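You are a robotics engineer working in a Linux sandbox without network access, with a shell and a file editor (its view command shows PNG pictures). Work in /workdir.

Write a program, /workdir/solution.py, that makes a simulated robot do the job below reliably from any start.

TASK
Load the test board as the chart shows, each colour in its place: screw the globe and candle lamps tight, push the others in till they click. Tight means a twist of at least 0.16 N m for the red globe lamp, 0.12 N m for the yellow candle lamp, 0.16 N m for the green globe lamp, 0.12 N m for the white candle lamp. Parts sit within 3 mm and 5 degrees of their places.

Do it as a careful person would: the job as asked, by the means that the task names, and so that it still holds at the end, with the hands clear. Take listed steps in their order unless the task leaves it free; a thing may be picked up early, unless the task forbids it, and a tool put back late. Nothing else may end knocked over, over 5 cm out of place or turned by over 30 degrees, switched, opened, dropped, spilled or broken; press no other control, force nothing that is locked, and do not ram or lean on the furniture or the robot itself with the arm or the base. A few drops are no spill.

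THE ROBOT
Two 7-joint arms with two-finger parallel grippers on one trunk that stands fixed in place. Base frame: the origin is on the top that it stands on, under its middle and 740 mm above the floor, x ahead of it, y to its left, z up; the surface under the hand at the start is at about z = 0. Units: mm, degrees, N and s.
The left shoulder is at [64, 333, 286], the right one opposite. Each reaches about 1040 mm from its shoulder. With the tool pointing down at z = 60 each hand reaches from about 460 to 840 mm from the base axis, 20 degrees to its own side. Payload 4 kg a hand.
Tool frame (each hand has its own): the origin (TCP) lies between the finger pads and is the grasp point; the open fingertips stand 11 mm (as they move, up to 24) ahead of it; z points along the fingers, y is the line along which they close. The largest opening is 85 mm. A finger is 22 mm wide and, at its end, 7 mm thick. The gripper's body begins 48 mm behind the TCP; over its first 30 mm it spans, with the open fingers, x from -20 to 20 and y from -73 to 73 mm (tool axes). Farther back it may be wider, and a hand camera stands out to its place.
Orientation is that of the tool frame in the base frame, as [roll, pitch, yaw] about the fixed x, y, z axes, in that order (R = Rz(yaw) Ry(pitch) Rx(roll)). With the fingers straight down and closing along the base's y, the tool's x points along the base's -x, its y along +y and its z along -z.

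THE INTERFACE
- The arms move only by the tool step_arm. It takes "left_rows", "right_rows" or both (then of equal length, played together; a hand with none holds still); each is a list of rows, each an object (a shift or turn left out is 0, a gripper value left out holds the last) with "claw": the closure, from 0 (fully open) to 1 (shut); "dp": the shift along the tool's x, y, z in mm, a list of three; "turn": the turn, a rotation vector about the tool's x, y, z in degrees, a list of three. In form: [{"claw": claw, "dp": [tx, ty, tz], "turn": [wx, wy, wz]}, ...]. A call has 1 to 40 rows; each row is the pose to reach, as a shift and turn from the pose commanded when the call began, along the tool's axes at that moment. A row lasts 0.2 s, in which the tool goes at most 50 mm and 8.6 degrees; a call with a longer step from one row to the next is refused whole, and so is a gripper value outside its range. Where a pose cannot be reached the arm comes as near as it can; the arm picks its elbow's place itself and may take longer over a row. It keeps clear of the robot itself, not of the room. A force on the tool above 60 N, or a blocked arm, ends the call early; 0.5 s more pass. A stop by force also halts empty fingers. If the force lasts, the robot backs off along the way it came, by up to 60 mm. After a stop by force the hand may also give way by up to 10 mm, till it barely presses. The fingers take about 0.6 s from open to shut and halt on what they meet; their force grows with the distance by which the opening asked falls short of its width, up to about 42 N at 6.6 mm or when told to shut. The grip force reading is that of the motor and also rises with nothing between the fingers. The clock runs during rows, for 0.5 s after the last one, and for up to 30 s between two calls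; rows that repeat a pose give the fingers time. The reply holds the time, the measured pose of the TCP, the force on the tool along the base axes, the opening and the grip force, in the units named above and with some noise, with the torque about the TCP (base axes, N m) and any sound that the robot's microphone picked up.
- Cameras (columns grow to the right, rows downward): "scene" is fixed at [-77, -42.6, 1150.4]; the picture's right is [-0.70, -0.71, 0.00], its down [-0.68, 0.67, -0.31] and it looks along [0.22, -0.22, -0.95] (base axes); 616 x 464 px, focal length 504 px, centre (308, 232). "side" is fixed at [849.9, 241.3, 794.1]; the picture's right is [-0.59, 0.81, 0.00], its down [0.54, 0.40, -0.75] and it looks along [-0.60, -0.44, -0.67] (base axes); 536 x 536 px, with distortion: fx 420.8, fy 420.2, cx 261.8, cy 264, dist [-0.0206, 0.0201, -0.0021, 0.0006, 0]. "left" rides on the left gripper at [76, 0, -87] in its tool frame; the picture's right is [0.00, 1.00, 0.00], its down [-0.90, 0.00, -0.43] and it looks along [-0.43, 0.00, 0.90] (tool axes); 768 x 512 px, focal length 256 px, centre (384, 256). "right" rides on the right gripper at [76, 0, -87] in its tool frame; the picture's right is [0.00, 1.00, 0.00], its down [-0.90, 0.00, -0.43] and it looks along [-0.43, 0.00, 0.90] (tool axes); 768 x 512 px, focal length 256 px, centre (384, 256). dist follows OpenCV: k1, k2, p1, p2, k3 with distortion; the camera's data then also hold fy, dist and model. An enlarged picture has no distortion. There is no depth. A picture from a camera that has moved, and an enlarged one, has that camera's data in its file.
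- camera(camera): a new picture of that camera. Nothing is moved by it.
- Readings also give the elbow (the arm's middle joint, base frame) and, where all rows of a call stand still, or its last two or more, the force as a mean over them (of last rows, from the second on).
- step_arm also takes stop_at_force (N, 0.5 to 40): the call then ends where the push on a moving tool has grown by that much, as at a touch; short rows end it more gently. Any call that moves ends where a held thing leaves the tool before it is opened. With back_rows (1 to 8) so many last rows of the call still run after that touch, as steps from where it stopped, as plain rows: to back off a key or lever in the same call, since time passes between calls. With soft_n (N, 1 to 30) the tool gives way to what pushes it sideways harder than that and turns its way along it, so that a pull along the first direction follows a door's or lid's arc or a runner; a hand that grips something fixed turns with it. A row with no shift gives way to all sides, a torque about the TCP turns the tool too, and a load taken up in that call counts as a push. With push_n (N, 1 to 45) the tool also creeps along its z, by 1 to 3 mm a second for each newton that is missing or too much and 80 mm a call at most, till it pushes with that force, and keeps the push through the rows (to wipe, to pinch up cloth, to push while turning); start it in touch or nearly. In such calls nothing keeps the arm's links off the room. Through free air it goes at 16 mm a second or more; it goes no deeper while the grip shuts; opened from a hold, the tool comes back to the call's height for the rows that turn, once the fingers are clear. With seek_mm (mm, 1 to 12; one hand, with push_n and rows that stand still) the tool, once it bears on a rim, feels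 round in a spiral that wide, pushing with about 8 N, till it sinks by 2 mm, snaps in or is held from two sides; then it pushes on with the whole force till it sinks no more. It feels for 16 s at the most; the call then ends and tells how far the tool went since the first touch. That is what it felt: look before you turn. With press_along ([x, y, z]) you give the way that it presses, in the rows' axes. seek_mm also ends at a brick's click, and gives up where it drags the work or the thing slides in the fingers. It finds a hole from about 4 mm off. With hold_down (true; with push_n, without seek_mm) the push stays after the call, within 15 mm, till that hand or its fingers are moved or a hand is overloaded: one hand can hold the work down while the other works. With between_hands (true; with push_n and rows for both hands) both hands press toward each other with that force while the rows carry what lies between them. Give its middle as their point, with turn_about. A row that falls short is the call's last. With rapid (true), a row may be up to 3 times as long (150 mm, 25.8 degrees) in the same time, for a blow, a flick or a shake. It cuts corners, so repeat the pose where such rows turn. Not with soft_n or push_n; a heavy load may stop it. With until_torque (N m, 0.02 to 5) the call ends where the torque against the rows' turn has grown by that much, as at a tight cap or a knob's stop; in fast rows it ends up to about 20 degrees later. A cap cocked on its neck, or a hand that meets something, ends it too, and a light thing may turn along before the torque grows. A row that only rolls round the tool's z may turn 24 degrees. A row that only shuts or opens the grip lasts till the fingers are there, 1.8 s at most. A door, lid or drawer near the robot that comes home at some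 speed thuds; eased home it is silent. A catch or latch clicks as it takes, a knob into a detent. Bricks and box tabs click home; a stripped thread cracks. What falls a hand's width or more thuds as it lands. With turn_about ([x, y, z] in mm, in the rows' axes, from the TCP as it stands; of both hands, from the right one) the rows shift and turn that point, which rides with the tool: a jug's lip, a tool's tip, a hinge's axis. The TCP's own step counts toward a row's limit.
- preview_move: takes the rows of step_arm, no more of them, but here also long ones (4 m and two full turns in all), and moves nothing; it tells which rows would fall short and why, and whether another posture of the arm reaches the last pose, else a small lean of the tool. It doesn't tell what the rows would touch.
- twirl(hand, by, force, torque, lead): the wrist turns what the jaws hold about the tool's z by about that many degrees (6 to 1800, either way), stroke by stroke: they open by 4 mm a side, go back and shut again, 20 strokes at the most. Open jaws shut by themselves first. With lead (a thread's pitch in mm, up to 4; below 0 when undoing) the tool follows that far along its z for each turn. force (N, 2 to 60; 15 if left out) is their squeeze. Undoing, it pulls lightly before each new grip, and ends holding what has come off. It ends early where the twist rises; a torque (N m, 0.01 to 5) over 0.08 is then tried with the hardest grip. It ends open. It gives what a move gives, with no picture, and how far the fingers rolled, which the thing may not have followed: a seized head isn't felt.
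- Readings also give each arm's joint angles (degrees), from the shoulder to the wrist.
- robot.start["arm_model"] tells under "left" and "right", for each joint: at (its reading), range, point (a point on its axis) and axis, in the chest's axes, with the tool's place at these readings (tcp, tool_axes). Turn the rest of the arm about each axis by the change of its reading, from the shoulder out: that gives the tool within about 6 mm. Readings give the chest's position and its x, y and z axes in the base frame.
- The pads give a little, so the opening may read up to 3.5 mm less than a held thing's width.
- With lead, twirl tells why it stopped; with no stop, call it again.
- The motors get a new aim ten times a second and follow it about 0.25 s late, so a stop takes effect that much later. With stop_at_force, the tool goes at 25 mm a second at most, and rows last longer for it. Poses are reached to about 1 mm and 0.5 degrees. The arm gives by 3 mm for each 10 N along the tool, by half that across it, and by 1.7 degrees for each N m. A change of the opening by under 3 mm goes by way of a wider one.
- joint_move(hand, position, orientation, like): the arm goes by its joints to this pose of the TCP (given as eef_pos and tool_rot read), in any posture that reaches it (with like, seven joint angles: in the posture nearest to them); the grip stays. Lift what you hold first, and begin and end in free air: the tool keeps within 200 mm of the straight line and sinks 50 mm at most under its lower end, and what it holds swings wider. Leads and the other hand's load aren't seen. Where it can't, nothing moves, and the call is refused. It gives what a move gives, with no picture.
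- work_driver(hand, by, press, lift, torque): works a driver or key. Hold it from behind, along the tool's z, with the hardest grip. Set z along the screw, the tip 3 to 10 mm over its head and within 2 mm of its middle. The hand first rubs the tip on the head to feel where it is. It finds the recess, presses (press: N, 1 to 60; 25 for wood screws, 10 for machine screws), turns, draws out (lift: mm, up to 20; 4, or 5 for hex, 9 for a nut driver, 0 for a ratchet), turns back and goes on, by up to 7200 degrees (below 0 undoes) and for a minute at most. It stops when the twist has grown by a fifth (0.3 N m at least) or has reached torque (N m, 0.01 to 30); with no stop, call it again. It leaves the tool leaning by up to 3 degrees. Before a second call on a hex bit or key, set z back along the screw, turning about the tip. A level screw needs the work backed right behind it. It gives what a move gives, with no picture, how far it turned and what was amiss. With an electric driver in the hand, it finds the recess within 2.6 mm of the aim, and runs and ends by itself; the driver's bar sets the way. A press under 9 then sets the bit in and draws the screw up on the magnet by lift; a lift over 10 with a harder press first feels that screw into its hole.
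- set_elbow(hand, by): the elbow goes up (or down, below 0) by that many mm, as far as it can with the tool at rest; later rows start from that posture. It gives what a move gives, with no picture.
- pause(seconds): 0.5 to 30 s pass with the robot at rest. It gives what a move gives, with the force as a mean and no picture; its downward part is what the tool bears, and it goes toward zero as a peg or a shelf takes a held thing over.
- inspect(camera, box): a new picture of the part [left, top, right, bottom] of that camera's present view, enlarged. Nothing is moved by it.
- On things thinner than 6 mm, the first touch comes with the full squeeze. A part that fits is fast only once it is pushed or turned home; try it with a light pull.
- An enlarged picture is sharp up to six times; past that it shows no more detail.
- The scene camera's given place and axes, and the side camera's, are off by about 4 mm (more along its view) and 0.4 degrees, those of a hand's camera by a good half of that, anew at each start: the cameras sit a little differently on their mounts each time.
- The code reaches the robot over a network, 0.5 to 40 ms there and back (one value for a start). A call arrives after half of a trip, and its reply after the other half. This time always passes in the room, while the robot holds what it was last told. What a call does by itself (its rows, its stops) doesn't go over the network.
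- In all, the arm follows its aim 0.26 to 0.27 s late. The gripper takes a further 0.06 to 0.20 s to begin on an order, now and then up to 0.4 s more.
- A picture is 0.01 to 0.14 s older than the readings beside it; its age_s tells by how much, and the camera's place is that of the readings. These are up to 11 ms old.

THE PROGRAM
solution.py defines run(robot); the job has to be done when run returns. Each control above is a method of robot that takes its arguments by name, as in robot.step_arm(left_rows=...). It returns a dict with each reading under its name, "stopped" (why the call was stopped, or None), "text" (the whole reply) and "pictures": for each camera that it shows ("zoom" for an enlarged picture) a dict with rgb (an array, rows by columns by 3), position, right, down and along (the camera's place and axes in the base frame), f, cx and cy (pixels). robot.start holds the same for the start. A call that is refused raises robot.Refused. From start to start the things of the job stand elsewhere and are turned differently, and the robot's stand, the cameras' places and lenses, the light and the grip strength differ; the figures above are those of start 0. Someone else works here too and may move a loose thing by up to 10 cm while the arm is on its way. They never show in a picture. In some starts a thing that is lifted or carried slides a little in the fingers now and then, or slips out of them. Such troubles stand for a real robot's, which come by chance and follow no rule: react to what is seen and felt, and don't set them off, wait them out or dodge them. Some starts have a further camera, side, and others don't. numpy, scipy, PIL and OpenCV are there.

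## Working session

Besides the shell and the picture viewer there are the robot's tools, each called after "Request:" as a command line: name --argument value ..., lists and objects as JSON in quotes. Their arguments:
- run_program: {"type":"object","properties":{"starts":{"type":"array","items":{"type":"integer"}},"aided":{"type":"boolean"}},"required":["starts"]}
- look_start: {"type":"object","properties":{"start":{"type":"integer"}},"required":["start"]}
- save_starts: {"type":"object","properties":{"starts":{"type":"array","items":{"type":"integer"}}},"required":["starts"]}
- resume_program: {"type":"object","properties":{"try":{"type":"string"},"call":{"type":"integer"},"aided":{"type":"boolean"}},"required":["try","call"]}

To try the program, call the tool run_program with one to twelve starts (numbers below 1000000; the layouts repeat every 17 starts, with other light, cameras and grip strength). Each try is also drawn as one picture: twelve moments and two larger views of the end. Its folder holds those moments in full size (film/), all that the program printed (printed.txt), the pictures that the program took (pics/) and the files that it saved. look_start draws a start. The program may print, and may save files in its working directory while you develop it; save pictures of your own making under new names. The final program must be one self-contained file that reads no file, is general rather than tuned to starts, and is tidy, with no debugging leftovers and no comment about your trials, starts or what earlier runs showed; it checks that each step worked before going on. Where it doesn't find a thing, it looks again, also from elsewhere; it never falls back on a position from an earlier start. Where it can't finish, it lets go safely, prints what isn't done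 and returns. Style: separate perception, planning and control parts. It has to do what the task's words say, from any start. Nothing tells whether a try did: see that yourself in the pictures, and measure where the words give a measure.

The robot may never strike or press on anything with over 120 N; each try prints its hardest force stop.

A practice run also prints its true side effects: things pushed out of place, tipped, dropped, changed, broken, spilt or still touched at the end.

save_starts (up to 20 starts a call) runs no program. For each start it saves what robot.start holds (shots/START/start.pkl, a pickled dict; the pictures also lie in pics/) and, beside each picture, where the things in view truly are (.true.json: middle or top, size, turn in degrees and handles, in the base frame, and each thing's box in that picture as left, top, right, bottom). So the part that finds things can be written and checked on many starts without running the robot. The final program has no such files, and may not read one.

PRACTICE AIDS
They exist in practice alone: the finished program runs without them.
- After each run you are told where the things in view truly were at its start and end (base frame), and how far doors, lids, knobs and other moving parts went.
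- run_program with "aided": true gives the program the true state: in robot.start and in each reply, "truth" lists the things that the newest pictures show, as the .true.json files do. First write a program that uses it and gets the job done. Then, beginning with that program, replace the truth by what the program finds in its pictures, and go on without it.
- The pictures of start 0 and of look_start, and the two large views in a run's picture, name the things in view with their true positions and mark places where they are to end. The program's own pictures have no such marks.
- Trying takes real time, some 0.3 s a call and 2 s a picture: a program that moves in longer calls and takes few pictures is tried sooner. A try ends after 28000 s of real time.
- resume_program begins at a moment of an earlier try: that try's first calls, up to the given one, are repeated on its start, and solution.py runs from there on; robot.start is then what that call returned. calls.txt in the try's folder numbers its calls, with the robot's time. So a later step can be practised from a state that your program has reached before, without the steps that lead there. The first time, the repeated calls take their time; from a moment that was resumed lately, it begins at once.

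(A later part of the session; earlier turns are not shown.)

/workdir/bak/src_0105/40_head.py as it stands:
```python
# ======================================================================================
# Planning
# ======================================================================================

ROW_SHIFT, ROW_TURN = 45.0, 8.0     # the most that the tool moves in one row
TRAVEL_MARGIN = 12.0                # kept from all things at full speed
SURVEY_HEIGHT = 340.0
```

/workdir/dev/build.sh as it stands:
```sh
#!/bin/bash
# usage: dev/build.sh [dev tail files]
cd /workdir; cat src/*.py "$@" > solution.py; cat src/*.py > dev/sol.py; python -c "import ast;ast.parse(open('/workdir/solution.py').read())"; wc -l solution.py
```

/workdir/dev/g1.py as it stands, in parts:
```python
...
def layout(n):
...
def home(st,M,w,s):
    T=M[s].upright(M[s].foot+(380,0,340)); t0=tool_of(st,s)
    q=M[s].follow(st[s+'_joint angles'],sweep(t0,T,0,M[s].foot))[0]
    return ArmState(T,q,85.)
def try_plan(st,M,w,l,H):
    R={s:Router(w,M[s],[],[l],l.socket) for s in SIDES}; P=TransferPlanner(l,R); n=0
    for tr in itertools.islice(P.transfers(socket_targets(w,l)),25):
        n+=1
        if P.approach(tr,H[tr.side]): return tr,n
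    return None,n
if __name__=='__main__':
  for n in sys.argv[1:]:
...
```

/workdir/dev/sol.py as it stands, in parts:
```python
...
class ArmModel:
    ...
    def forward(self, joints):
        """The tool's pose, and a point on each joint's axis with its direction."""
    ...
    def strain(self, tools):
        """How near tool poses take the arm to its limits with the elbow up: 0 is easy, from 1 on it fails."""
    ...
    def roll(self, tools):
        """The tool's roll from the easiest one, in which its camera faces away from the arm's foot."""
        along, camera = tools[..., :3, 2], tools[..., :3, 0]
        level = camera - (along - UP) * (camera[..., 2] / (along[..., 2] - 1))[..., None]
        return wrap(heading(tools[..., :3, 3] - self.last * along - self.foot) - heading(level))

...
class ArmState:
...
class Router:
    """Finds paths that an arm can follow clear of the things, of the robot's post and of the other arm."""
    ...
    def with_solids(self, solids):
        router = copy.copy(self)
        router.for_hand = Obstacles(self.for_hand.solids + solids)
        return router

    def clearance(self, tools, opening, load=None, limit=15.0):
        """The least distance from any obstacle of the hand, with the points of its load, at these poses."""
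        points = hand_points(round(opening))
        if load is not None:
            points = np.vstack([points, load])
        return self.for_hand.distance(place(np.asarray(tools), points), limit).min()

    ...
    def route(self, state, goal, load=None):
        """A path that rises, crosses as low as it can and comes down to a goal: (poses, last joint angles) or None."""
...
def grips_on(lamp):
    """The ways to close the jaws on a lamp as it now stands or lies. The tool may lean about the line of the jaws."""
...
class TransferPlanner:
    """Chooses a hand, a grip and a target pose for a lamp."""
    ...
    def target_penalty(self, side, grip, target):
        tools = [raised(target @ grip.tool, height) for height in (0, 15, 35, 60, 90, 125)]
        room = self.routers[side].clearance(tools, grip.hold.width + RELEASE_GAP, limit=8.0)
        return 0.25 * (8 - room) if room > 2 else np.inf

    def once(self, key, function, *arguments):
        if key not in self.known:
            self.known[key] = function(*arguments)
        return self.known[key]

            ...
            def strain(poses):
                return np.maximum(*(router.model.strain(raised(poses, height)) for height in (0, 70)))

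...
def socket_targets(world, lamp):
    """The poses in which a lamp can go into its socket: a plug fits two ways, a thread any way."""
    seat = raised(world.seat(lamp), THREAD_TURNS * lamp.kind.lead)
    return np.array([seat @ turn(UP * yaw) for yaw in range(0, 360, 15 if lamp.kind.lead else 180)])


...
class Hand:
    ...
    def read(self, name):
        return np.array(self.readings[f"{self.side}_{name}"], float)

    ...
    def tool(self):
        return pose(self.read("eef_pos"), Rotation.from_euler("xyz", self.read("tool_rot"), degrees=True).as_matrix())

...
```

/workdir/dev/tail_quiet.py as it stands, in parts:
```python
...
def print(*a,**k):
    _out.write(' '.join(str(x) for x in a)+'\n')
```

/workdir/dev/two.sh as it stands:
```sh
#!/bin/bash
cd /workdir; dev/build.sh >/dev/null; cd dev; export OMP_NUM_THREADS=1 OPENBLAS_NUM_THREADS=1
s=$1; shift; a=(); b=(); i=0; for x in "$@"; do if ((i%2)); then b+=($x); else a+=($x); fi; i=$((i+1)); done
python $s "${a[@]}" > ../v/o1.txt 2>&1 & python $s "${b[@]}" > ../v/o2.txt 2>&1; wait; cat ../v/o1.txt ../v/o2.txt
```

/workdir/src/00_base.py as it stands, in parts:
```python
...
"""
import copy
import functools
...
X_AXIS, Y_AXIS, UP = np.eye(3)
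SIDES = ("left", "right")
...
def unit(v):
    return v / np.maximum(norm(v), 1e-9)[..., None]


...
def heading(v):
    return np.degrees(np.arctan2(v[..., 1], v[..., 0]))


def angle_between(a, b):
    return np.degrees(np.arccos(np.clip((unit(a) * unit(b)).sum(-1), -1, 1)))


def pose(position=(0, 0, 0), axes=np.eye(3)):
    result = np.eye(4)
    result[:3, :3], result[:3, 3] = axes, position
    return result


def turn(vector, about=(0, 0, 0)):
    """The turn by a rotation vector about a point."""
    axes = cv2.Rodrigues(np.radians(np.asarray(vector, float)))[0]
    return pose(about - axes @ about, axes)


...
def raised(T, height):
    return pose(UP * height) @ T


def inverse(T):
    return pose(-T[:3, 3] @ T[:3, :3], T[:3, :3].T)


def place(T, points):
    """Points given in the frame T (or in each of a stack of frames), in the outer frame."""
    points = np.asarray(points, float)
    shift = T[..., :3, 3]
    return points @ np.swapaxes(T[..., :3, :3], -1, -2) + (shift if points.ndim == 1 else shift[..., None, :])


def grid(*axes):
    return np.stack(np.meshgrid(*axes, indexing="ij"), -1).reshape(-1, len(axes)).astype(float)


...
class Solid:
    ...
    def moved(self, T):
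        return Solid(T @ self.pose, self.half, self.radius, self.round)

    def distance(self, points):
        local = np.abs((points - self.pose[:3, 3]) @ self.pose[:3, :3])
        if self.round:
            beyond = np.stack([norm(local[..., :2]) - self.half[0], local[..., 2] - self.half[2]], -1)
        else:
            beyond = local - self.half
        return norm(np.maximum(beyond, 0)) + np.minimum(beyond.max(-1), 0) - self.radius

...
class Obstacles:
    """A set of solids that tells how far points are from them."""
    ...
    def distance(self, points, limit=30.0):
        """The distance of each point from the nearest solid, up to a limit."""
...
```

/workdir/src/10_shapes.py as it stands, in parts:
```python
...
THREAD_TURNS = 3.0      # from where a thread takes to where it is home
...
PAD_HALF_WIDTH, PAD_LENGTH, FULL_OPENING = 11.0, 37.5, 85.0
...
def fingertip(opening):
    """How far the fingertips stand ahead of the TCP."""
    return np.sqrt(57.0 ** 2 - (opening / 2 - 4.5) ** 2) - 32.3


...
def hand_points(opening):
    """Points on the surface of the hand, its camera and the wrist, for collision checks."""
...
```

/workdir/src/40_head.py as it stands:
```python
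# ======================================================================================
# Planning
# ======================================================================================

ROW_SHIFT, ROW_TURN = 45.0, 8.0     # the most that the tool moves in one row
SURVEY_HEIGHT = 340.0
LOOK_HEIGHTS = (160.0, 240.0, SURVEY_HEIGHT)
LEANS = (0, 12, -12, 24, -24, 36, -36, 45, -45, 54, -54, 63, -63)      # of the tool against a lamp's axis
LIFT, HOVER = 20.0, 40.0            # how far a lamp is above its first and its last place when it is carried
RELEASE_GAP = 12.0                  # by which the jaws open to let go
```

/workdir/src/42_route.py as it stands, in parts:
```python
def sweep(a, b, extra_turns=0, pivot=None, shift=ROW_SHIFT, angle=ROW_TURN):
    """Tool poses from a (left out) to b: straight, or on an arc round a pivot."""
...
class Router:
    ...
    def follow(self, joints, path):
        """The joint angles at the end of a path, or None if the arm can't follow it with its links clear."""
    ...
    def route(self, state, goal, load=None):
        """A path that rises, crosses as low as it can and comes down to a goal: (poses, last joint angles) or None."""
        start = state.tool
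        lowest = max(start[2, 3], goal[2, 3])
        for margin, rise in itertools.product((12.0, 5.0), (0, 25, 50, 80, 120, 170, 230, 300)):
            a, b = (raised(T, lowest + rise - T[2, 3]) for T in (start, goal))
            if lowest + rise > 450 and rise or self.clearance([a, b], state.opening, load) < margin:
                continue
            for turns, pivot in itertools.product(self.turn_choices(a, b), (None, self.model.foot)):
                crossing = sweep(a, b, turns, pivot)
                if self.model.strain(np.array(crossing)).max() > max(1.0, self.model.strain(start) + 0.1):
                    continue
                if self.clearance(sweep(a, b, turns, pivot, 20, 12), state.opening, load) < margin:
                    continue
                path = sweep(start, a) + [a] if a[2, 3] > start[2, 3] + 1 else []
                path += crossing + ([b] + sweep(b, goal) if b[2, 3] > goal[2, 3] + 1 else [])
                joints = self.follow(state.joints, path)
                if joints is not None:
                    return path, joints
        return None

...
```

```bash
cd /workdir && sed -i 's/.max() > max(1.0, self.model.strain(start) + 0.1):/.max() > 1.3:/' src/42_route.py && python - <<'E'
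s=open('dev/g1.py').read()
s=s.replace("""    q=M[s].follow(st[s+'_joint angles'],sweep(t0,T,0,M[s].foot))[0]
""","""    q=np.array([0,10,0,90,0,80,0.]); q=M[s].follow(q,sweep(M[s].forward(q)[0],T,0,M[s].foot))[0]
""").replace("M[s].foot+(380,0,340)","M[s].foot+(330,0,340)")
open('dev/g1.py','w').write(s)
E
dev/two.sh g1.py $(seq 0 16)
```

```text
0 by-250 red:r0c-0.3 gre:r0c-0.3 yel:l0c-0.3 whi:r0c-0.3 blu:r12c0.5 ora:l12c1.0 pin:r12c0.5 pur:l12c0.7 bla:r0c0.0 tea:r12c0.9 2s
2 by-50 red:r0c-0.3 gre:l0c-0.3 yel:r0c-0.2 whi:r36c2.7 blu:r0c0.1 ora:r12c0.4 pin:l0c0.0 pur:r0c0.1 bla:r0c0.1 tea:l24c1.4 2s
4 by-150 whi*:FAIL0[ 236. -468.   22.] red:r0c-0.2 gre:r0c-0.3 yel:l0c-0.3 blu:r0c0.4 ora:l0c0.2 pin:r0c0.1 pur:l0c0.2 bla:l0c0.2 tea:r12c1.0 2s
6 by-250 red:r0c-0.3 gre:r0c-0.3 yel:l0c-0.3 whi:r0c-0.3 blu:r12c0.5 ora:l12c0.4 pin:r12c0.4 pur:l0c0.1 bla:l54c7.2 tea:r12c1.0 2s
8 by250 red:l0c-0.3 gre:l0c-0.2 yel:l0c-0.2 whi:l0c-0.3 blu:r12c0.5 ora:l12c0.4 pin:r12c0.5 pur:l12c0.5 bla:l24c0.9 tea:l0c0.2 2s
10 by50 red:r0c-0.3 gre:r0c0.3 yel:l0c-0.2 whi:l0c-0.2 blu:l12c0.5#7 ora:r24c0.9 pin:r0c0.1 pur:r0c0.2 bla:l12c0.5 tea:r0c0.0 2s
12 by150 red*:r36c2.8 gre:l0c-0.3 yel:l0c-0.3 whi:l0c-0.2 blu:r0c0.2 ora:l0c0.2 pin:r0c0.2 pur:l0c0.1 bla:l12c0.9 tea:l0c0.0 2s
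14 by150 red:l0c-0.2 gre:r24c1.7 yel:l0c-0.2 whi:l0c-0.3 bla*:FAIL0[345. 573.   6.] blu:r12c0.5 ora:l0c0.1 pin:r0c0.0 pur:l0c0.0 tea:l0c0.2 2s
16 by0 red:l0c-0.3 gre:l0c-0.3 yel:r0c-0.3 whi:r24c1.8 blu*:FAIL0[ 302. -338.   10.] ora:r0c0.0 pin:l0c0.2 pur:r24c1.5#2 bla:r24c1.7 tea:l0c0.1 2s
1 by-150 red:r0c-0.3 gre:r0c-0.3 yel:l0c-0.3 whi:r36c2.6 pin*:l36c5.2 blu:r0c0.0 ora:l0c0.3 pur:l0c0.0 bla:l0c0.1 tea:l0c0.5 3s
3 by200 gre*:r45c5.7#2 red:l0c-0.3 yel:l12c1.3 whi:l0c-0.3 blu:r0c0.0 ora:l36c1.7 pin:l24c1.1#5 pur:l24c0.9 bla:r12c0.5 tea:l0c0.1 4s
5 by200 red:l0c-0.2 gre:l0c-0.3 yel:r0c-0.1 whi:r0c-0.3 bla*:FAIL0[411. 331.   8.] blu:r0c0.2 ora:l24c0.9 pin:r0c0.2 pur:r0c0.3 tea:l0c0.0 2s
7 by50 red:l0c-0.2 gre:r0c-0.3 yel:l0c-0.2 whi:r0c-0.2 blu:l24c1.2#3 ora:l12c0.4 pin:l0c0.1 pur:r0c0.2 bla:l12c0.4#3 tea:r0c0.0 2s
9 by-150 red*:r24c2.3 gre:l0c-0.3 yel:l0c-0.2 whi:r0c-0.3 blu:l12c1.3#2 ora:l0c0.0 pin:r0c0.0 pur:r12c0.7 bla:l0c0.1 tea:r12c1.1 2s
11 by100 red:r0c-0.3 gre:l0c-0.3 yel:l0c-0.1 whi:l0c-0.3 tea*:FAIL0[ 218. -106.   22.] blu:l0c0.1 ora:l12c0.6 pin:r0c0.0 pur:l0c0.1 bla:l24c0.9 2s
13 by-50 red:r0c-0.3 gre:FAIL25[172. 319.   0.] yel:l24c2.0#7 whi:r0c-0.2 blu:r12c0.5 ora:l0c0.2 pin:l12c0.6#10 pur:l0c0.2 bla:l0c0.2 tea:r12c0.4 8s
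15 by50 gre*:FAIL25[380. 295.  11.] red:r12c1.3 yel:l0c-0.2 whi:r0c-0.3 blu:l0c0.1 ora:r0c0.0 pin:l0c0.2 pur:l12c1.0 bla:l12c0.5 tea:l0c0.1 5s
```

```bash
cd /workdir/dev && cat > g2.py <<'E'
from g1 import *
for a in sys.argv[1:]:
    n,c=a.split(':'); st,M,w=layout(n); H={s:home(st,M,w,s) for s in SIDES}; l=[l for l in w.lamps if l.colour==c][0]
    R={s:Router(w,M[s],[],[l],l.socket) for s in SIDES}; P=TransferPlanner(l,R); G=list(grips_on(l)); tg=socket_targets(w,l)
    print(a,'tip',l.pose[:3,3],'axis',l.pose[:3,2]*100,'socket',tg[0][:3,3],len(G))
    for s in SIDES:
        rows={}
        for g in G:
            lean=round(angle_between(g.tool[:3,2],-UP)); T=l.pose@g.tool; sr=max(M[s].strain(T),M[s].strain(raised(T,70)))
            r=rows.setdefault(lean,[9,0,9,0]); r[0]=min(r[0],sr)
            if P.once(id(g),P.grip_penalty,s,g)<np.inf:
                r[1]+=1
                if sr<1:
                    ps=np.maximum(M[s].strain(tg@g.tool),M[s].strain(raised(tg@g.tool,70))); r[2]=min(r[2],ps.min())
                    r[3]+=sum(P.target_penalty(s,g,t)<np.inf for t in tg[ps<1])
        print('  ',s,' | '.join(f'{k}: take {v[0]:.1f} free {v[1]} put {v[2]:.1f} free {v[3]}' for k,v in sorted(rows.items())))
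E
./two.sh g2.py 4:white 14:black 16:blue 5:black 11:teal 15:green 13:green
```

```text
4:white tip [ 236. -468.   22.] axis [-98.  18.  -8.] socket [ 325. -276.   36.] 96
   left 36: take 0.7 free 5 put 9.0 free 0 | 45: take 0.4 free 10 put 9.0 free 0 | 54: take 0.3 free 10 put 9.0 free 0 | 63: take 0.3 free 10 put 9.0 free 0
   right 36: take 2.3 free 5 put 9.0 free 0 | 45: take 2.6 free 10 put 9.0 free 0 | 54: take 2.7 free 10 put 9.0 free 0 | 63: take 2.9 free 10 put 9.0 free 0
16:blue tip [ 302. -338.   10.] axis [-66. -67.  35.] socket [249.  30.  28.] 192
   left 12: take 3.5 free 0 put 9.0 free 0 | 24: take 2.4 free 0 put 9.0 free 0 | 36: take 1.2 free 0 put 9.0 free 0 | 45: take 0.3 free 2 put 9.0 free 0 | 54: take 0.0 free 12 put 0.7 free 3 | 63: take 0.0 free 12 put 1.1 free 0
   right 12: take 0.4 free 0 put 9.0 free 0 | 24: take 0.0 free 0 put 9.0 free 0 | 36: take 0.0 free 0 put 9.0 free 0 | 45: take 0.0 free 2 put 9.0 free 0 | 54: take 0.0 free 12 put 9.0 free 0 | 63: take 0.0 free 12 put 0.4 free 3
11:teal tip [ 218. -106.   22.] axis [  1. -99. -12.] socket [249. -50.  28.] 72
   left 45: take 2.6 free 0 put 9.0 free 0 | 54: take 2.4 free 0 put 9.0 free 0 | 63: take 1.5 free 0 put 9.0 free 0
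   right 45: take 0.0 free 0 put 9.0 free 0 | 54: take 0.0 free 0 put 9.0 free 0 | 63: take 0.0 free 0 put 9.0 free 0
13:green tip [172. 319.   0.] axis [  0.   0. 100.] socket [325. -92.  39.] 312
   left 0: take 3.8 free 2 put 9.0 free 0 | 12: take 2.4 free 9 put 9.0 free 0 | 24: take 1.0 free 22 put 9.0 free 0 | 36: take 0.0 free 24 put 0.0 free 321 | 45: take 0.0 free 23 put 0.0 free 369 | 54: take 0.0 free 24 put 0.0 free 312 | 63: take 0.0 free 19 put 0.0 free 166
   right 0: take 0.2 free 2 put 0.0 free 46 | 12: take 0.0 free 9 put 0.0 free 184 | 24: take 0.0 free 22 put 0.0 free 315 | 36: take 0.0 free 24 put 0.0 free 216 | 45: take 0.0 free 23 put 0.0 free 204 | 54: take 0.0 free 24 put 0.0 free 208 | 63: take 0.0 free 19 put 0.0 free 126
14:black tip [345. 573.   6.] axis [ -9. 100.   4.] socket [249. 300.  28.] 96
   left 36: take 0.0 free 0 put 9.0 free 0 | 45: take 0.0 free 0 put 9.0 free 0 | 54: take 0.0 free 0 put 9.0 free 0 | 63: take 0.0 free 2 put 0.2 free 1
   right 36: take 9.0 free 0 put 9.0 free 0 | 45: take 9.0 free 0 put 9.0 free 0 | 54: take 8.8 free 0 put 9.0 free 0 | 63: take 8.1 free 2 put 9.0 free 0
5:black tip [411. 331.   8.] axis [ 33. -94.  -2.] socket [249. 350.  28.] 96
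   left 36: take 0.0 free 0 put 9.0 free 0 | 45: take 0.0 free 0 put 9.0 free 0 | 54: take 0.0 free 0 put 9.0 free 0 | 63: take 0.0 free 0 put 9.0 free 0
   right 36: take 0.0 free 0 put 9.0 free 0 | 45: take 0.0 free 0 put 9.0 free 0 | 54: take 0.0 free 0 put 9.0 free 0 | 63: take 0.0 free 0 put 9.0 free 0
15:green tip [380. 295.  11.] axis [98.  1. 21.] socket [325.   8.  39.] 120
   left 24: take 0.7 free 16 put 0.0 free 276 | 36: take 0.0 free 20 put 0.0 free 332 | 45: take 0.0 free 20 put 0.0 free 296 | 54: take 0.0 free 14 put 0.0 free 103 | 63: take 0.0 free 14 put 0.0 free 87
   right 24: take 3.8 free 16 put 9.0 free 0 | 36: take 2.9 free 20 put 9.0 free 0 | 45: take 2.3 free 20 put 9.0 free 0 | 54: take 1.7 free 14 put 9.0 free 0 | 63: take 1.1 free 14 put 9.0 free 0
```

```bash
cd /workdir && cat > src/46_grasps.py <<'E'
@dataclass(eq=False)
class Grip:
    """A way to hold a lamp."""
    tool: np.ndarray        # in the lamp's frame
    hold: Hold
    cost: float
    opening: float = None   # with which the fingers come to it

    @property
    def lean(self):
        return angle_between(self.tool[:3, 2], -UP)


@dataclass(eq=False)
class Transfer:
    """A plan to take a lamp with one hand and to bring it to a target pose."""
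    side: str
    grip: Grip
    target: np.ndarray
    cost: float
    path: list = None       # to just above the lamp


def stands(T):
    return T[2, 2] > 0.99


def grips_on(kind, T):
    """The ways to close the jaws on a lamp in a pose. The tool may lean about the line of the jaws,
    and on a lamp that lies low the pads may bear near their ends."""
    level = heading(np.cross(T[2, :3], UP))
    for hold in kind.holds:
        bites = ((14, 0),) if stands(T) else ((14, 0), (9, 3), (6, 5), (4, 7), (3, 8.5), (0, 11))[:5 + hold.flat]
        for direction, lean, height in itertools.product(hold.directions or level + np.arange(0, 360, 15), LEANS, hold.heights):
            frame = pose(UP * height) @ turn(UP * (direction - 90)) @ turn(X_AXIS * 180) @ turn(Y_AXIS * lean)
            rise = (T @ frame)[2, :3]
            if abs(rise[1]) > (0.75 if hold.directions else 0.3) or rise[2] > -0.4:
                continue
            cost = hold.cost + 0.2 * hold.heights.index(height) + 4 * abs(rise[1]) + 2 * (1 + rise[2])
            for i, (depth, aside) in enumerate(bites):
                shift = (np.sign(rise[0]) * aside * (abs(rise[0]) > 0.1), 0, depth - fingertip(hold.width))
                yield Grip(frame @ pose(shift), hold, cost + 0.15 * i ** 2 * (0.5 if hold.flat else 1))


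def way_out(tool, length):
    """A pose from which the fingers come to a tool pose: above it, in the plane of the pads."""
    return pose(unit(UP - tool[:3, 1] * tool[2, 1]) * length) @ tool


def above_lamp(kind, T, grip):
    """The tool pose on the way to a grip at which the fingertips are just clear of the lamp's top."""
    tips = place(T @ grip.tool, grid((-PAD_HALF_WIDTH, PAD_HALF_WIDTH), [0], [fingertip(grip.opening)]))
    return way_out(T @ grip.tool, place(T, kind.corners)[:, 2].max() - tips[:, 2].min() + 18)


class TransferPlanner:
    """Chooses a hand, a grip and a target pose for a lamp. The routers leave that lamp out."""

    def __init__(self, kind, start, routers, states):
        self.kind, self.start, self.routers, self.states, self.known = kind, start, routers, states, {}
        self.own = Obstacles(solid.moved(start) for solid in kind.solids)
        self.grips = list(grips_on(kind, start))

    def once(self, key, function, *arguments):
        if key not in self.known:
            self.known[key] = function(*arguments)
        return self.known[key]

    def grip_penalty(self, side, grip):
        """Sets the opening for a grip and returns a cost for the lack of room around it; inf if it collides."""
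        router, tool, width = self.routers[side], self.start @ grip.tool, grip.hold.width
        room, points = router.clearance([tool], width, limit=8.0), hand_points(round(width))
        knuckles = points[points[:, 2] < fingertip(width) - PAD_LENGTH - 1]
        if room < 1.2 or self.own.distance(place(tool, knuckles), 1.0).min() < -0.5:
            return np.inf
        options, corridor = [], np.array([way_out(tool, length) for length in (0, 10, 22, 36, 52, 70, 95, 125)])
        for extra in (22, 15, 9):
            points = place(corridor, hand_points(round(width + extra)))
            rooms = router.for_hand.distance(points, 8.0).min(1)
            if rooms.min() > 1.2 and rooms[4:].min() > 6 and self.own.distance(points[:4], 3.0).min() > 1.5:
                options.append((0.2 * (8 - min(rooms.min(), room)) + 0.06 * (22 - extra), width + extra))
                if rooms.min() >= room:
                    break
        penalty, grip.opening = min(options, default=(np.inf, None))
        return penalty

    def target_penalty(self, side, tool, width):
        tools = [raised(tool, height) for height in (0, 15, 35, 60, 90, 125)]
        room = self.routers[side].clearance(tools, width + RELEASE_GAP, limit=8.0)
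        return 0.2 * (8 - room) if room > 1.0 else np.inf

    def reachable(self, targets, into_socket):
        """(cost, side, grip's index, target's index) for the transfers with both ends within reach."""
        tools, found = np.array([grip.tool for grip in self.grips]).reshape(-1, 4, 4), []
        taking, placing = self.start @ tools[:, None], targets @ tools[:, None]
        lean = angle_between(placing[..., :3, 2], -UP)
        base = np.array([grip.cost for grip in self.grips])[:, None] + (lean / 40) ** 2
        base += (lean > 1) * (1.2 if self.kind.lead and into_socket else 0.2)
        for side, router in self.routers.items():
            model = router.model
            strains = [np.maximum(model.strain(T), model.strain(raised(T, 70))) for T in (taking, placing)]
            costs = base + 2.5 * (strains[0] ** 2 + strains[1] ** 2) + np.abs(model.roll(placing) - model.roll(taking)) / 400
            costs += bool(self.kind.lead and into_socket) * (model.roll(placing) + 180) / 300
            found += [(costs[g, t], side, g, t) for g, t in np.argwhere(np.maximum(*strains) < 0.95)]
        return found

    def approach(self, side, grip):
        """The path to just above the lamp and the arm's state once it has lifted it, or None."""
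        router, tool = self.routers[side], self.start @ grip.tool
        coming = router.with_solids(self.own.solids).route(self.states[side], above_lamp(self.kind, self.start, grip))
        joints = coming and router.follow(coming[1], [tool, way_out(tool, LIFT)])
        return None if joints is None else (coming[0], ArmState(way_out(tool, LIFT), joints, grip.hold.width))

    def best(self, targets, into_socket=True, limit=np.inf):
        """The cheapest transfer to one of some target poses that an arm can do from end to end, or None."""
        queue = [(*entry, False) for entry in self.reachable(targets, into_socket)]
        heapq.heapify(queue)
        failures = collections.Counter()
        while queue and queue[0][0] < limit and failures.total() < 60:
            cost, side, g, t, checked = heapq.heappop(queue)
            grip, router = self.grips[g], self.routers[side]
            goal = targets[t] @ grip.tool
            if not checked:
                cost += self.once(g, self.grip_penalty, side, grip)
                if cost < np.inf:
                    key = (np.round(goal, 1) + 0.0).tobytes(), grip.hold
                    cost += self.once(key, self.target_penalty, side, goal, grip.hold.width)
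                    heapq.heappush(queue, (cost, side, g, t, True))
            elif failures[side, g] < 3 and (start := self.once((side, g), self.approach, side, grip)):
                carrying = router.route(start[1], raised(goal, HOVER), place(inverse(grip.tool), self.kind.skin))
                if carrying and router.follow(carrying[1], [goal]) is not None:
                    return Transfer(side, grip, targets[t], cost, start[0])
                failures[side, g] += 1
        return None


def socket_targets(world, lamp):
    """The poses in which a lamp can go into its socket: a plug fits two ways, a thread any way."""
    seat = raised(world.seat(lamp), THREAD_TURNS * lamp.kind.lead)
    return np.array([seat @ turn(UP * yaw) for yaw in range(0, 360, 15 if lamp.kind.lead else 180)])


E
sed -i 's/^LEANS = .*/LEANS = (0, *(sign * a for a in (12, 24, 36, 45, 54, 63, 76, 90, 110) for sign in (1, -1)))     # of the tool on a lamp/' src/40_head.py
sed -i 's/^import copy/import collections\nimport copy/' src/00_base.py
python --version
python - <<'E'
s=open('dev/g1.py').read()
a=s.index('def try_plan'); b=s.index("if __name__")
s=s[:a]+'''def try_plan(st,M,w,l,H):
    R={s:Router(w,M[s],[],[l],l.socket) for s in SIDES}; P=TransferPlanner(l.kind,l.pose,R,H)
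    return P.best(socket_targets(w,l)),1
'''+s[b:]
open('dev/g1.py','w').write(s)
E
dev/two.sh g1.py 1 3 4 5 9 11 12 13 14 15 16
```

```text
Python 3.13.15
1 by-150 red:r0c0.3 gre:r0c0.3 yel:l0c0.3 whi:r36c2.9 pin*:l36c4.5 blu:r0c0.0 ora:l0c0.2 pur:l0c0.0 bla:l0c0.1 tea:l12c0.5 4s
4 by-150 whi*:FAIL1[ 236. -468.   22.] red:r0c0.3 gre:r0c0.2 yel:l0c0.3 blu:r0c0.4 ora:l0c0.2 pin:r0c0.1 pur:l0c0.2 bla:l0c0.2 tea:r12c0.9 3s
9 by-150 red*:r24c2.5 gre:l0c0.2 yel:l0c0.3 whi:r0c0.3 blu:l12c1.1 ora:l0c0.0 pin:r0c0.0 pur:r12c0.6 bla:l0c0.1 tea:r12c1.1 2s
12 by150 red*:r36c3.0 gre:l0c0.2 yel:l0c0.3 whi:l0c0.3 blu:r0c0.2 ora:l0c0.2 pin:r0c0.2 pur:l0c0.1 bla:l12c0.9 tea:l0c0.0 2s
14 by150 red:l0c0.3 gre:r24c2.1 yel:l0c0.3 whi:l0c0.2 bla*:FAIL1[345. 573.   6.] blu:r12c0.4 ora:l0c0.1 pin:r0c0.0 pur:l0c0.0 tea:l0c0.2 3s
16 by0 red:l0c0.2 gre:l0c0.3 yel:r0c0.2 whi:r24c2.2 blu*:r12c7.8 ora:r0c0.0 pin:l0c0.2 pur:r24c1.4 bla:l36c1.4 tea:l0c0.1 3s
3 by200 gre*:r45c5.5 red:l0c0.2 yel:l12c1.8 whi:l0c0.3 blu:r0c0.0 ora:l36c1.5 pin:l24c1.0 pur:l24c0.8 bla:r12c0.5 tea:l0c0.1 5s
5 by200 red:l0c0.3 gre:l0c0.3 yel:r0c0.4 whi:r0c0.3 bla*:FAIL1[411. 331.   8.] blu:r0c0.2 ora:l24c0.8 pin:r0c0.2 pur:r0c0.3 tea:l0c0.0 2s
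11 by100 red:r0c0.3 gre:l0c0.3 yel:l0c0.4 whi:l0c0.2 tea*:FAIL1[ 218. -106.   22.] blu:l0c0.1 ora:l12c0.5 pin:r0c0.0 pur:l0c0.1 bla:l24c0.8 2s
13 by-50 red:r0c0.3 gre:r24c2.1 yel:l24c2.4 whi:r0c0.3 blu:r12c0.5 ora:l0c0.2 pin:l12c0.5 pur:l0c0.2 bla:l0c0.2 tea:r12c0.4 3s
15 by50 gre*:l54c3.8 red:r12c1.8 yel:l0c0.3 whi:r0c0.3 blu:l0c0.1 ora:r0c0.0 pin:l0c0.2 pur:l12c0.9 bla:l12c0.5 tea:l0c0.1 3s
```

```bash
cd /workdir/dev && cat > g2.py <<'E'
from g1 import *
for a in sys.argv[1:]:
    n,c=a.split(':'); st,M,w=layout(n); H={s:home(st,M,w,s) for s in SIDES}; l=[l for l in w.lamps if l.colour==c][0]
    print(a,'tip',l.pose[:3,3],'axis',l.pose[:3,2]*100,'x',l.pose[:3,0]*100,'socket',w.seat(l)[:3,3])
    for loaded in (0,1):
      if loaded:
        for k in w.lamps:
            if k.kind.lead and k is not l: k.pose=w.seat(k)
      R={s:Router(w,M[s],[],[l],l.socket) for s in SIDES}; P=TransferPlanner(l.kind,l.pose,R,H); G=P.grips; tg=socket_targets(w,l)
      for s in SIDES:
        rows={}
        for g in G:
            T=l.pose@g.tool; sr=max(M[s].strain(T),M[s].strain(raised(T,70)))
            r=rows.setdefault(round(g.lean),[0,0,0,0]); fr=P.once(id(g),P.grip_penalty,s,g)<np.inf
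            r[0]+=fr; r[1]+=fr and sr<.95
            ps=np.maximum(M[s].strain(tg@g.tool),M[s].strain(raised(tg@g.tool,70))); k=sum(P.target_penalty(s,t@g.tool,g.hold.width)<np.inf for t in tg[ps<.95][:4])
            r[2]+=k>0; r[3]+=k>0 and fr and sr<.95
        print('  ',loaded,s,' | '.join(f'{k}: {v}' for k,v in sorted(rows.items())).replace('np.int64','').replace('np.True_','1').replace('np.False_','0'))
E
./two.sh g2.py 4:white 14:black 5:black 11:teal
```

```text
4:white tip [ 236. -468.   22.] axis [-98.  18.  -8.] x [   9.    2. -100.] socket [ 325. -276.   28.]
   0 left 36: [(7), (0), (30), (0)] | 45: [(14), (0), (30), (0)] | 54: [(14), (0), (30), (0)] | 63: [(14), (0), (30), (0)] | 76: [(14), (0), (15), (0)] | 90: [(22), (4), 0, 0] | 110: [(22), (0), 0, 0]
   0 right 36: [(7), (0), (30), (0)] | 45: [(14), (0), (30), (0)] | 54: [(14), (0), (30), (0)] | 63: [(14), (0), (30), (0)] | 76: [(14), (0), (10), (0)] | 90: [(22), (0), (4), (0)] | 110: [(22), (16), 0, 0]
   1 left 36: [(7), (0), (30), (0)] | 45: [(14), (0), (18), (0)] | 54: [(14), (0), 0, 0] | 63: [(14), (0), 0, 0] | 76: [(14), (0), 0, 0] | 90: [(22), (4), 0, 0] | 110: [(22), (0), 0, 0]
   1 right 36: [(7), (0), (30), (0)] | 45: [(14), (0), (30), (0)] | 54: [(14), (0), (30), (0)] | 63: [(14), (0), (30), (0)] | 76: [(14), (0), (10), (0)] | 90: [(22), (0), (4), (0)] | 110: [(22), (16), 0, 0]
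5:black tip [411. 331.   8.] axis [ 33. -94.  -2.] x [93. 32. 16.] socket [249. 350.  28.]
   0 left 36: [0, 0, (16), 0] | 45: [0, 0, (16), 0] | 54: [0, 0, (16), 0] | 63: [0, 0, (9), 0] | 76: [0, 0, 0, 0] | 90: [0, 0, 0, 0] | 110: [0, 0, 0, 0]
   0 right 36: [0, 0, 0, 0] | 45: [0, 0, 0, 0] | 54: [0, 0, 0, 0] | 63: [0, 0, 0, 0] | 76: [0, 0, 0, 0] | 90: [0, 0, 0, 0] | 110: [0, 0, 0, 0]
   1 left 36: [0, 0, (10), 0] | 45: [0, 0, (7), 0] | 54: [0, 0, (5), 0] | 63: [0, 0, 0, 0] | 76: [0, 0, 0, 0] | 90: [0, 0, 0, 0] | 110: [0, 0, 0, 0]
   1 right 36: [0, 0, 0, 0] | 45: [0, 0, 0, 0] | 54: [0, 0, 0, 0] | 63: [0, 0, 0, 0] | 76: [0, 0, 0, 0] | 90: [0, 0, 0, 0] | 110: [0, 0, 0, 0]
14:black tip [345. 573.   6.] axis [ -9. 100.   4.] x [-99.  -9.   7.] socket [249. 300.  28.]
   0 left 24: [0, 0, (16), 0] | 36: [0, 0, (16), 0] | 45: [(2), (2), (16), (1)] | 54: [(8), (8), (16), (4)] | 63: [(10), (10), (11), (3)] | 76: [(12), (12), (4), (1)] | 90: [(12), (12), 0, 0] | 110: [(10), (10), 0, 0]
   0 right 24: [0, 0, (14), 0] | 36: [0, 0, 0, 0] | 45: [(2), (0), 0, 0] | 54: [(8), (0), 0, 0] | 63: [(10), (0), 0, 0] | 76: [(12), (0), 0, 0] | 90: [(12), (0), 0, 0] | 110: [(10), (0), 0, 0]
   1 left 24: [0, 0, (14), 0] | 36: [0, 0, (10), 0] | 45: [(2), (2), (7), 0] | 54: [(8), (8), (5), (2)] | 63: [(10), (10), 0, 0] | 76: [(12), (12), 0, 0] | 90: [(12), (12), 0, 0] | 110: [(10), (10), 0, 0]
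   1 right 24: [0, 0, (13), 0] | 36: [0, 0, 0, 0] | 45: [(2), (0), 0, 0] | 54: [(8), (0), 0, 0] | 63: [(10), (0), 0, 0] | 76: [(12), (0), 0, 0] | 90: [(12), (0), 0, 0] | 110: [(10), (0), 0, 0]
11:teal tip [ 218. -106.   22.] axis [  1. -99. -12.] x [ 77.   9. -63.] socket [249. -50.  28.]
   0 left 45: [0, 0, (32), 0] | 54: [0, 0, (32), 0] | 63: [0, 0, (32), 0] | 76: [0, 0, 0, 0] | 90: [0, 0, 0, 0] | 110: [0, 0, 0, 0]
   0 right 45: [0, 0, (32), 0] | 54: [0, 0, (32), 0] | 63: [0, 0, (32), 0] | 76: [0, 0, (5), 0] | 90: [0, 0, 0, 0] | 110: [0, 0, 0, 0]
   1 left 45: [0, 0, (32), 0] | 54: [0, 0, (26), 0] | 63: [0, 0, (14), 0] | 76: [0, 0, 0, 0] | 90: [0, 0, 0, 0] | 110: [0, 0, 0, 0]
   1 right 45: [0, 0, (32), 0] | 54: [0, 0, (26), 0] | 63: [0, 0, (14), 0] | 76: [0, 0, 0, 0] | 90: [0, 0, 0, 0] | 110: [0, 0, 0, 0]
```

```bash
cd /workdir; ls; wc -l src/*.py; cat dev/build.sh
```

```text
bak
dev
mont.py
mont2.py
pics
runs
shots
solution.py
src
start0
tools_ls.py
v
  167 src/00_base.py
  207 src/10_shapes.py
   47 src/15_world.py
  116 src/20_view.py
  178 src/22_search.py
  165 src/24_fit.py
   80 src/26_lamps.py
   12 src/40_head.py
   96 src/41_arm.py
   97 src/42_route.py
   58 src/44_looks.py
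  142 src/46_grasps.py
   88 src/60_control.py
 1453 total
#!/bin/bash
# usage: dev/build.sh [dev tail files]
cd /workdir; cat src/*.py "$@" > solution.py; cat src/*.py > dev/sol.py; python -c "import ast;ast.parse(open('/workdir/solution.py').read())"; wc -l solution.py
```

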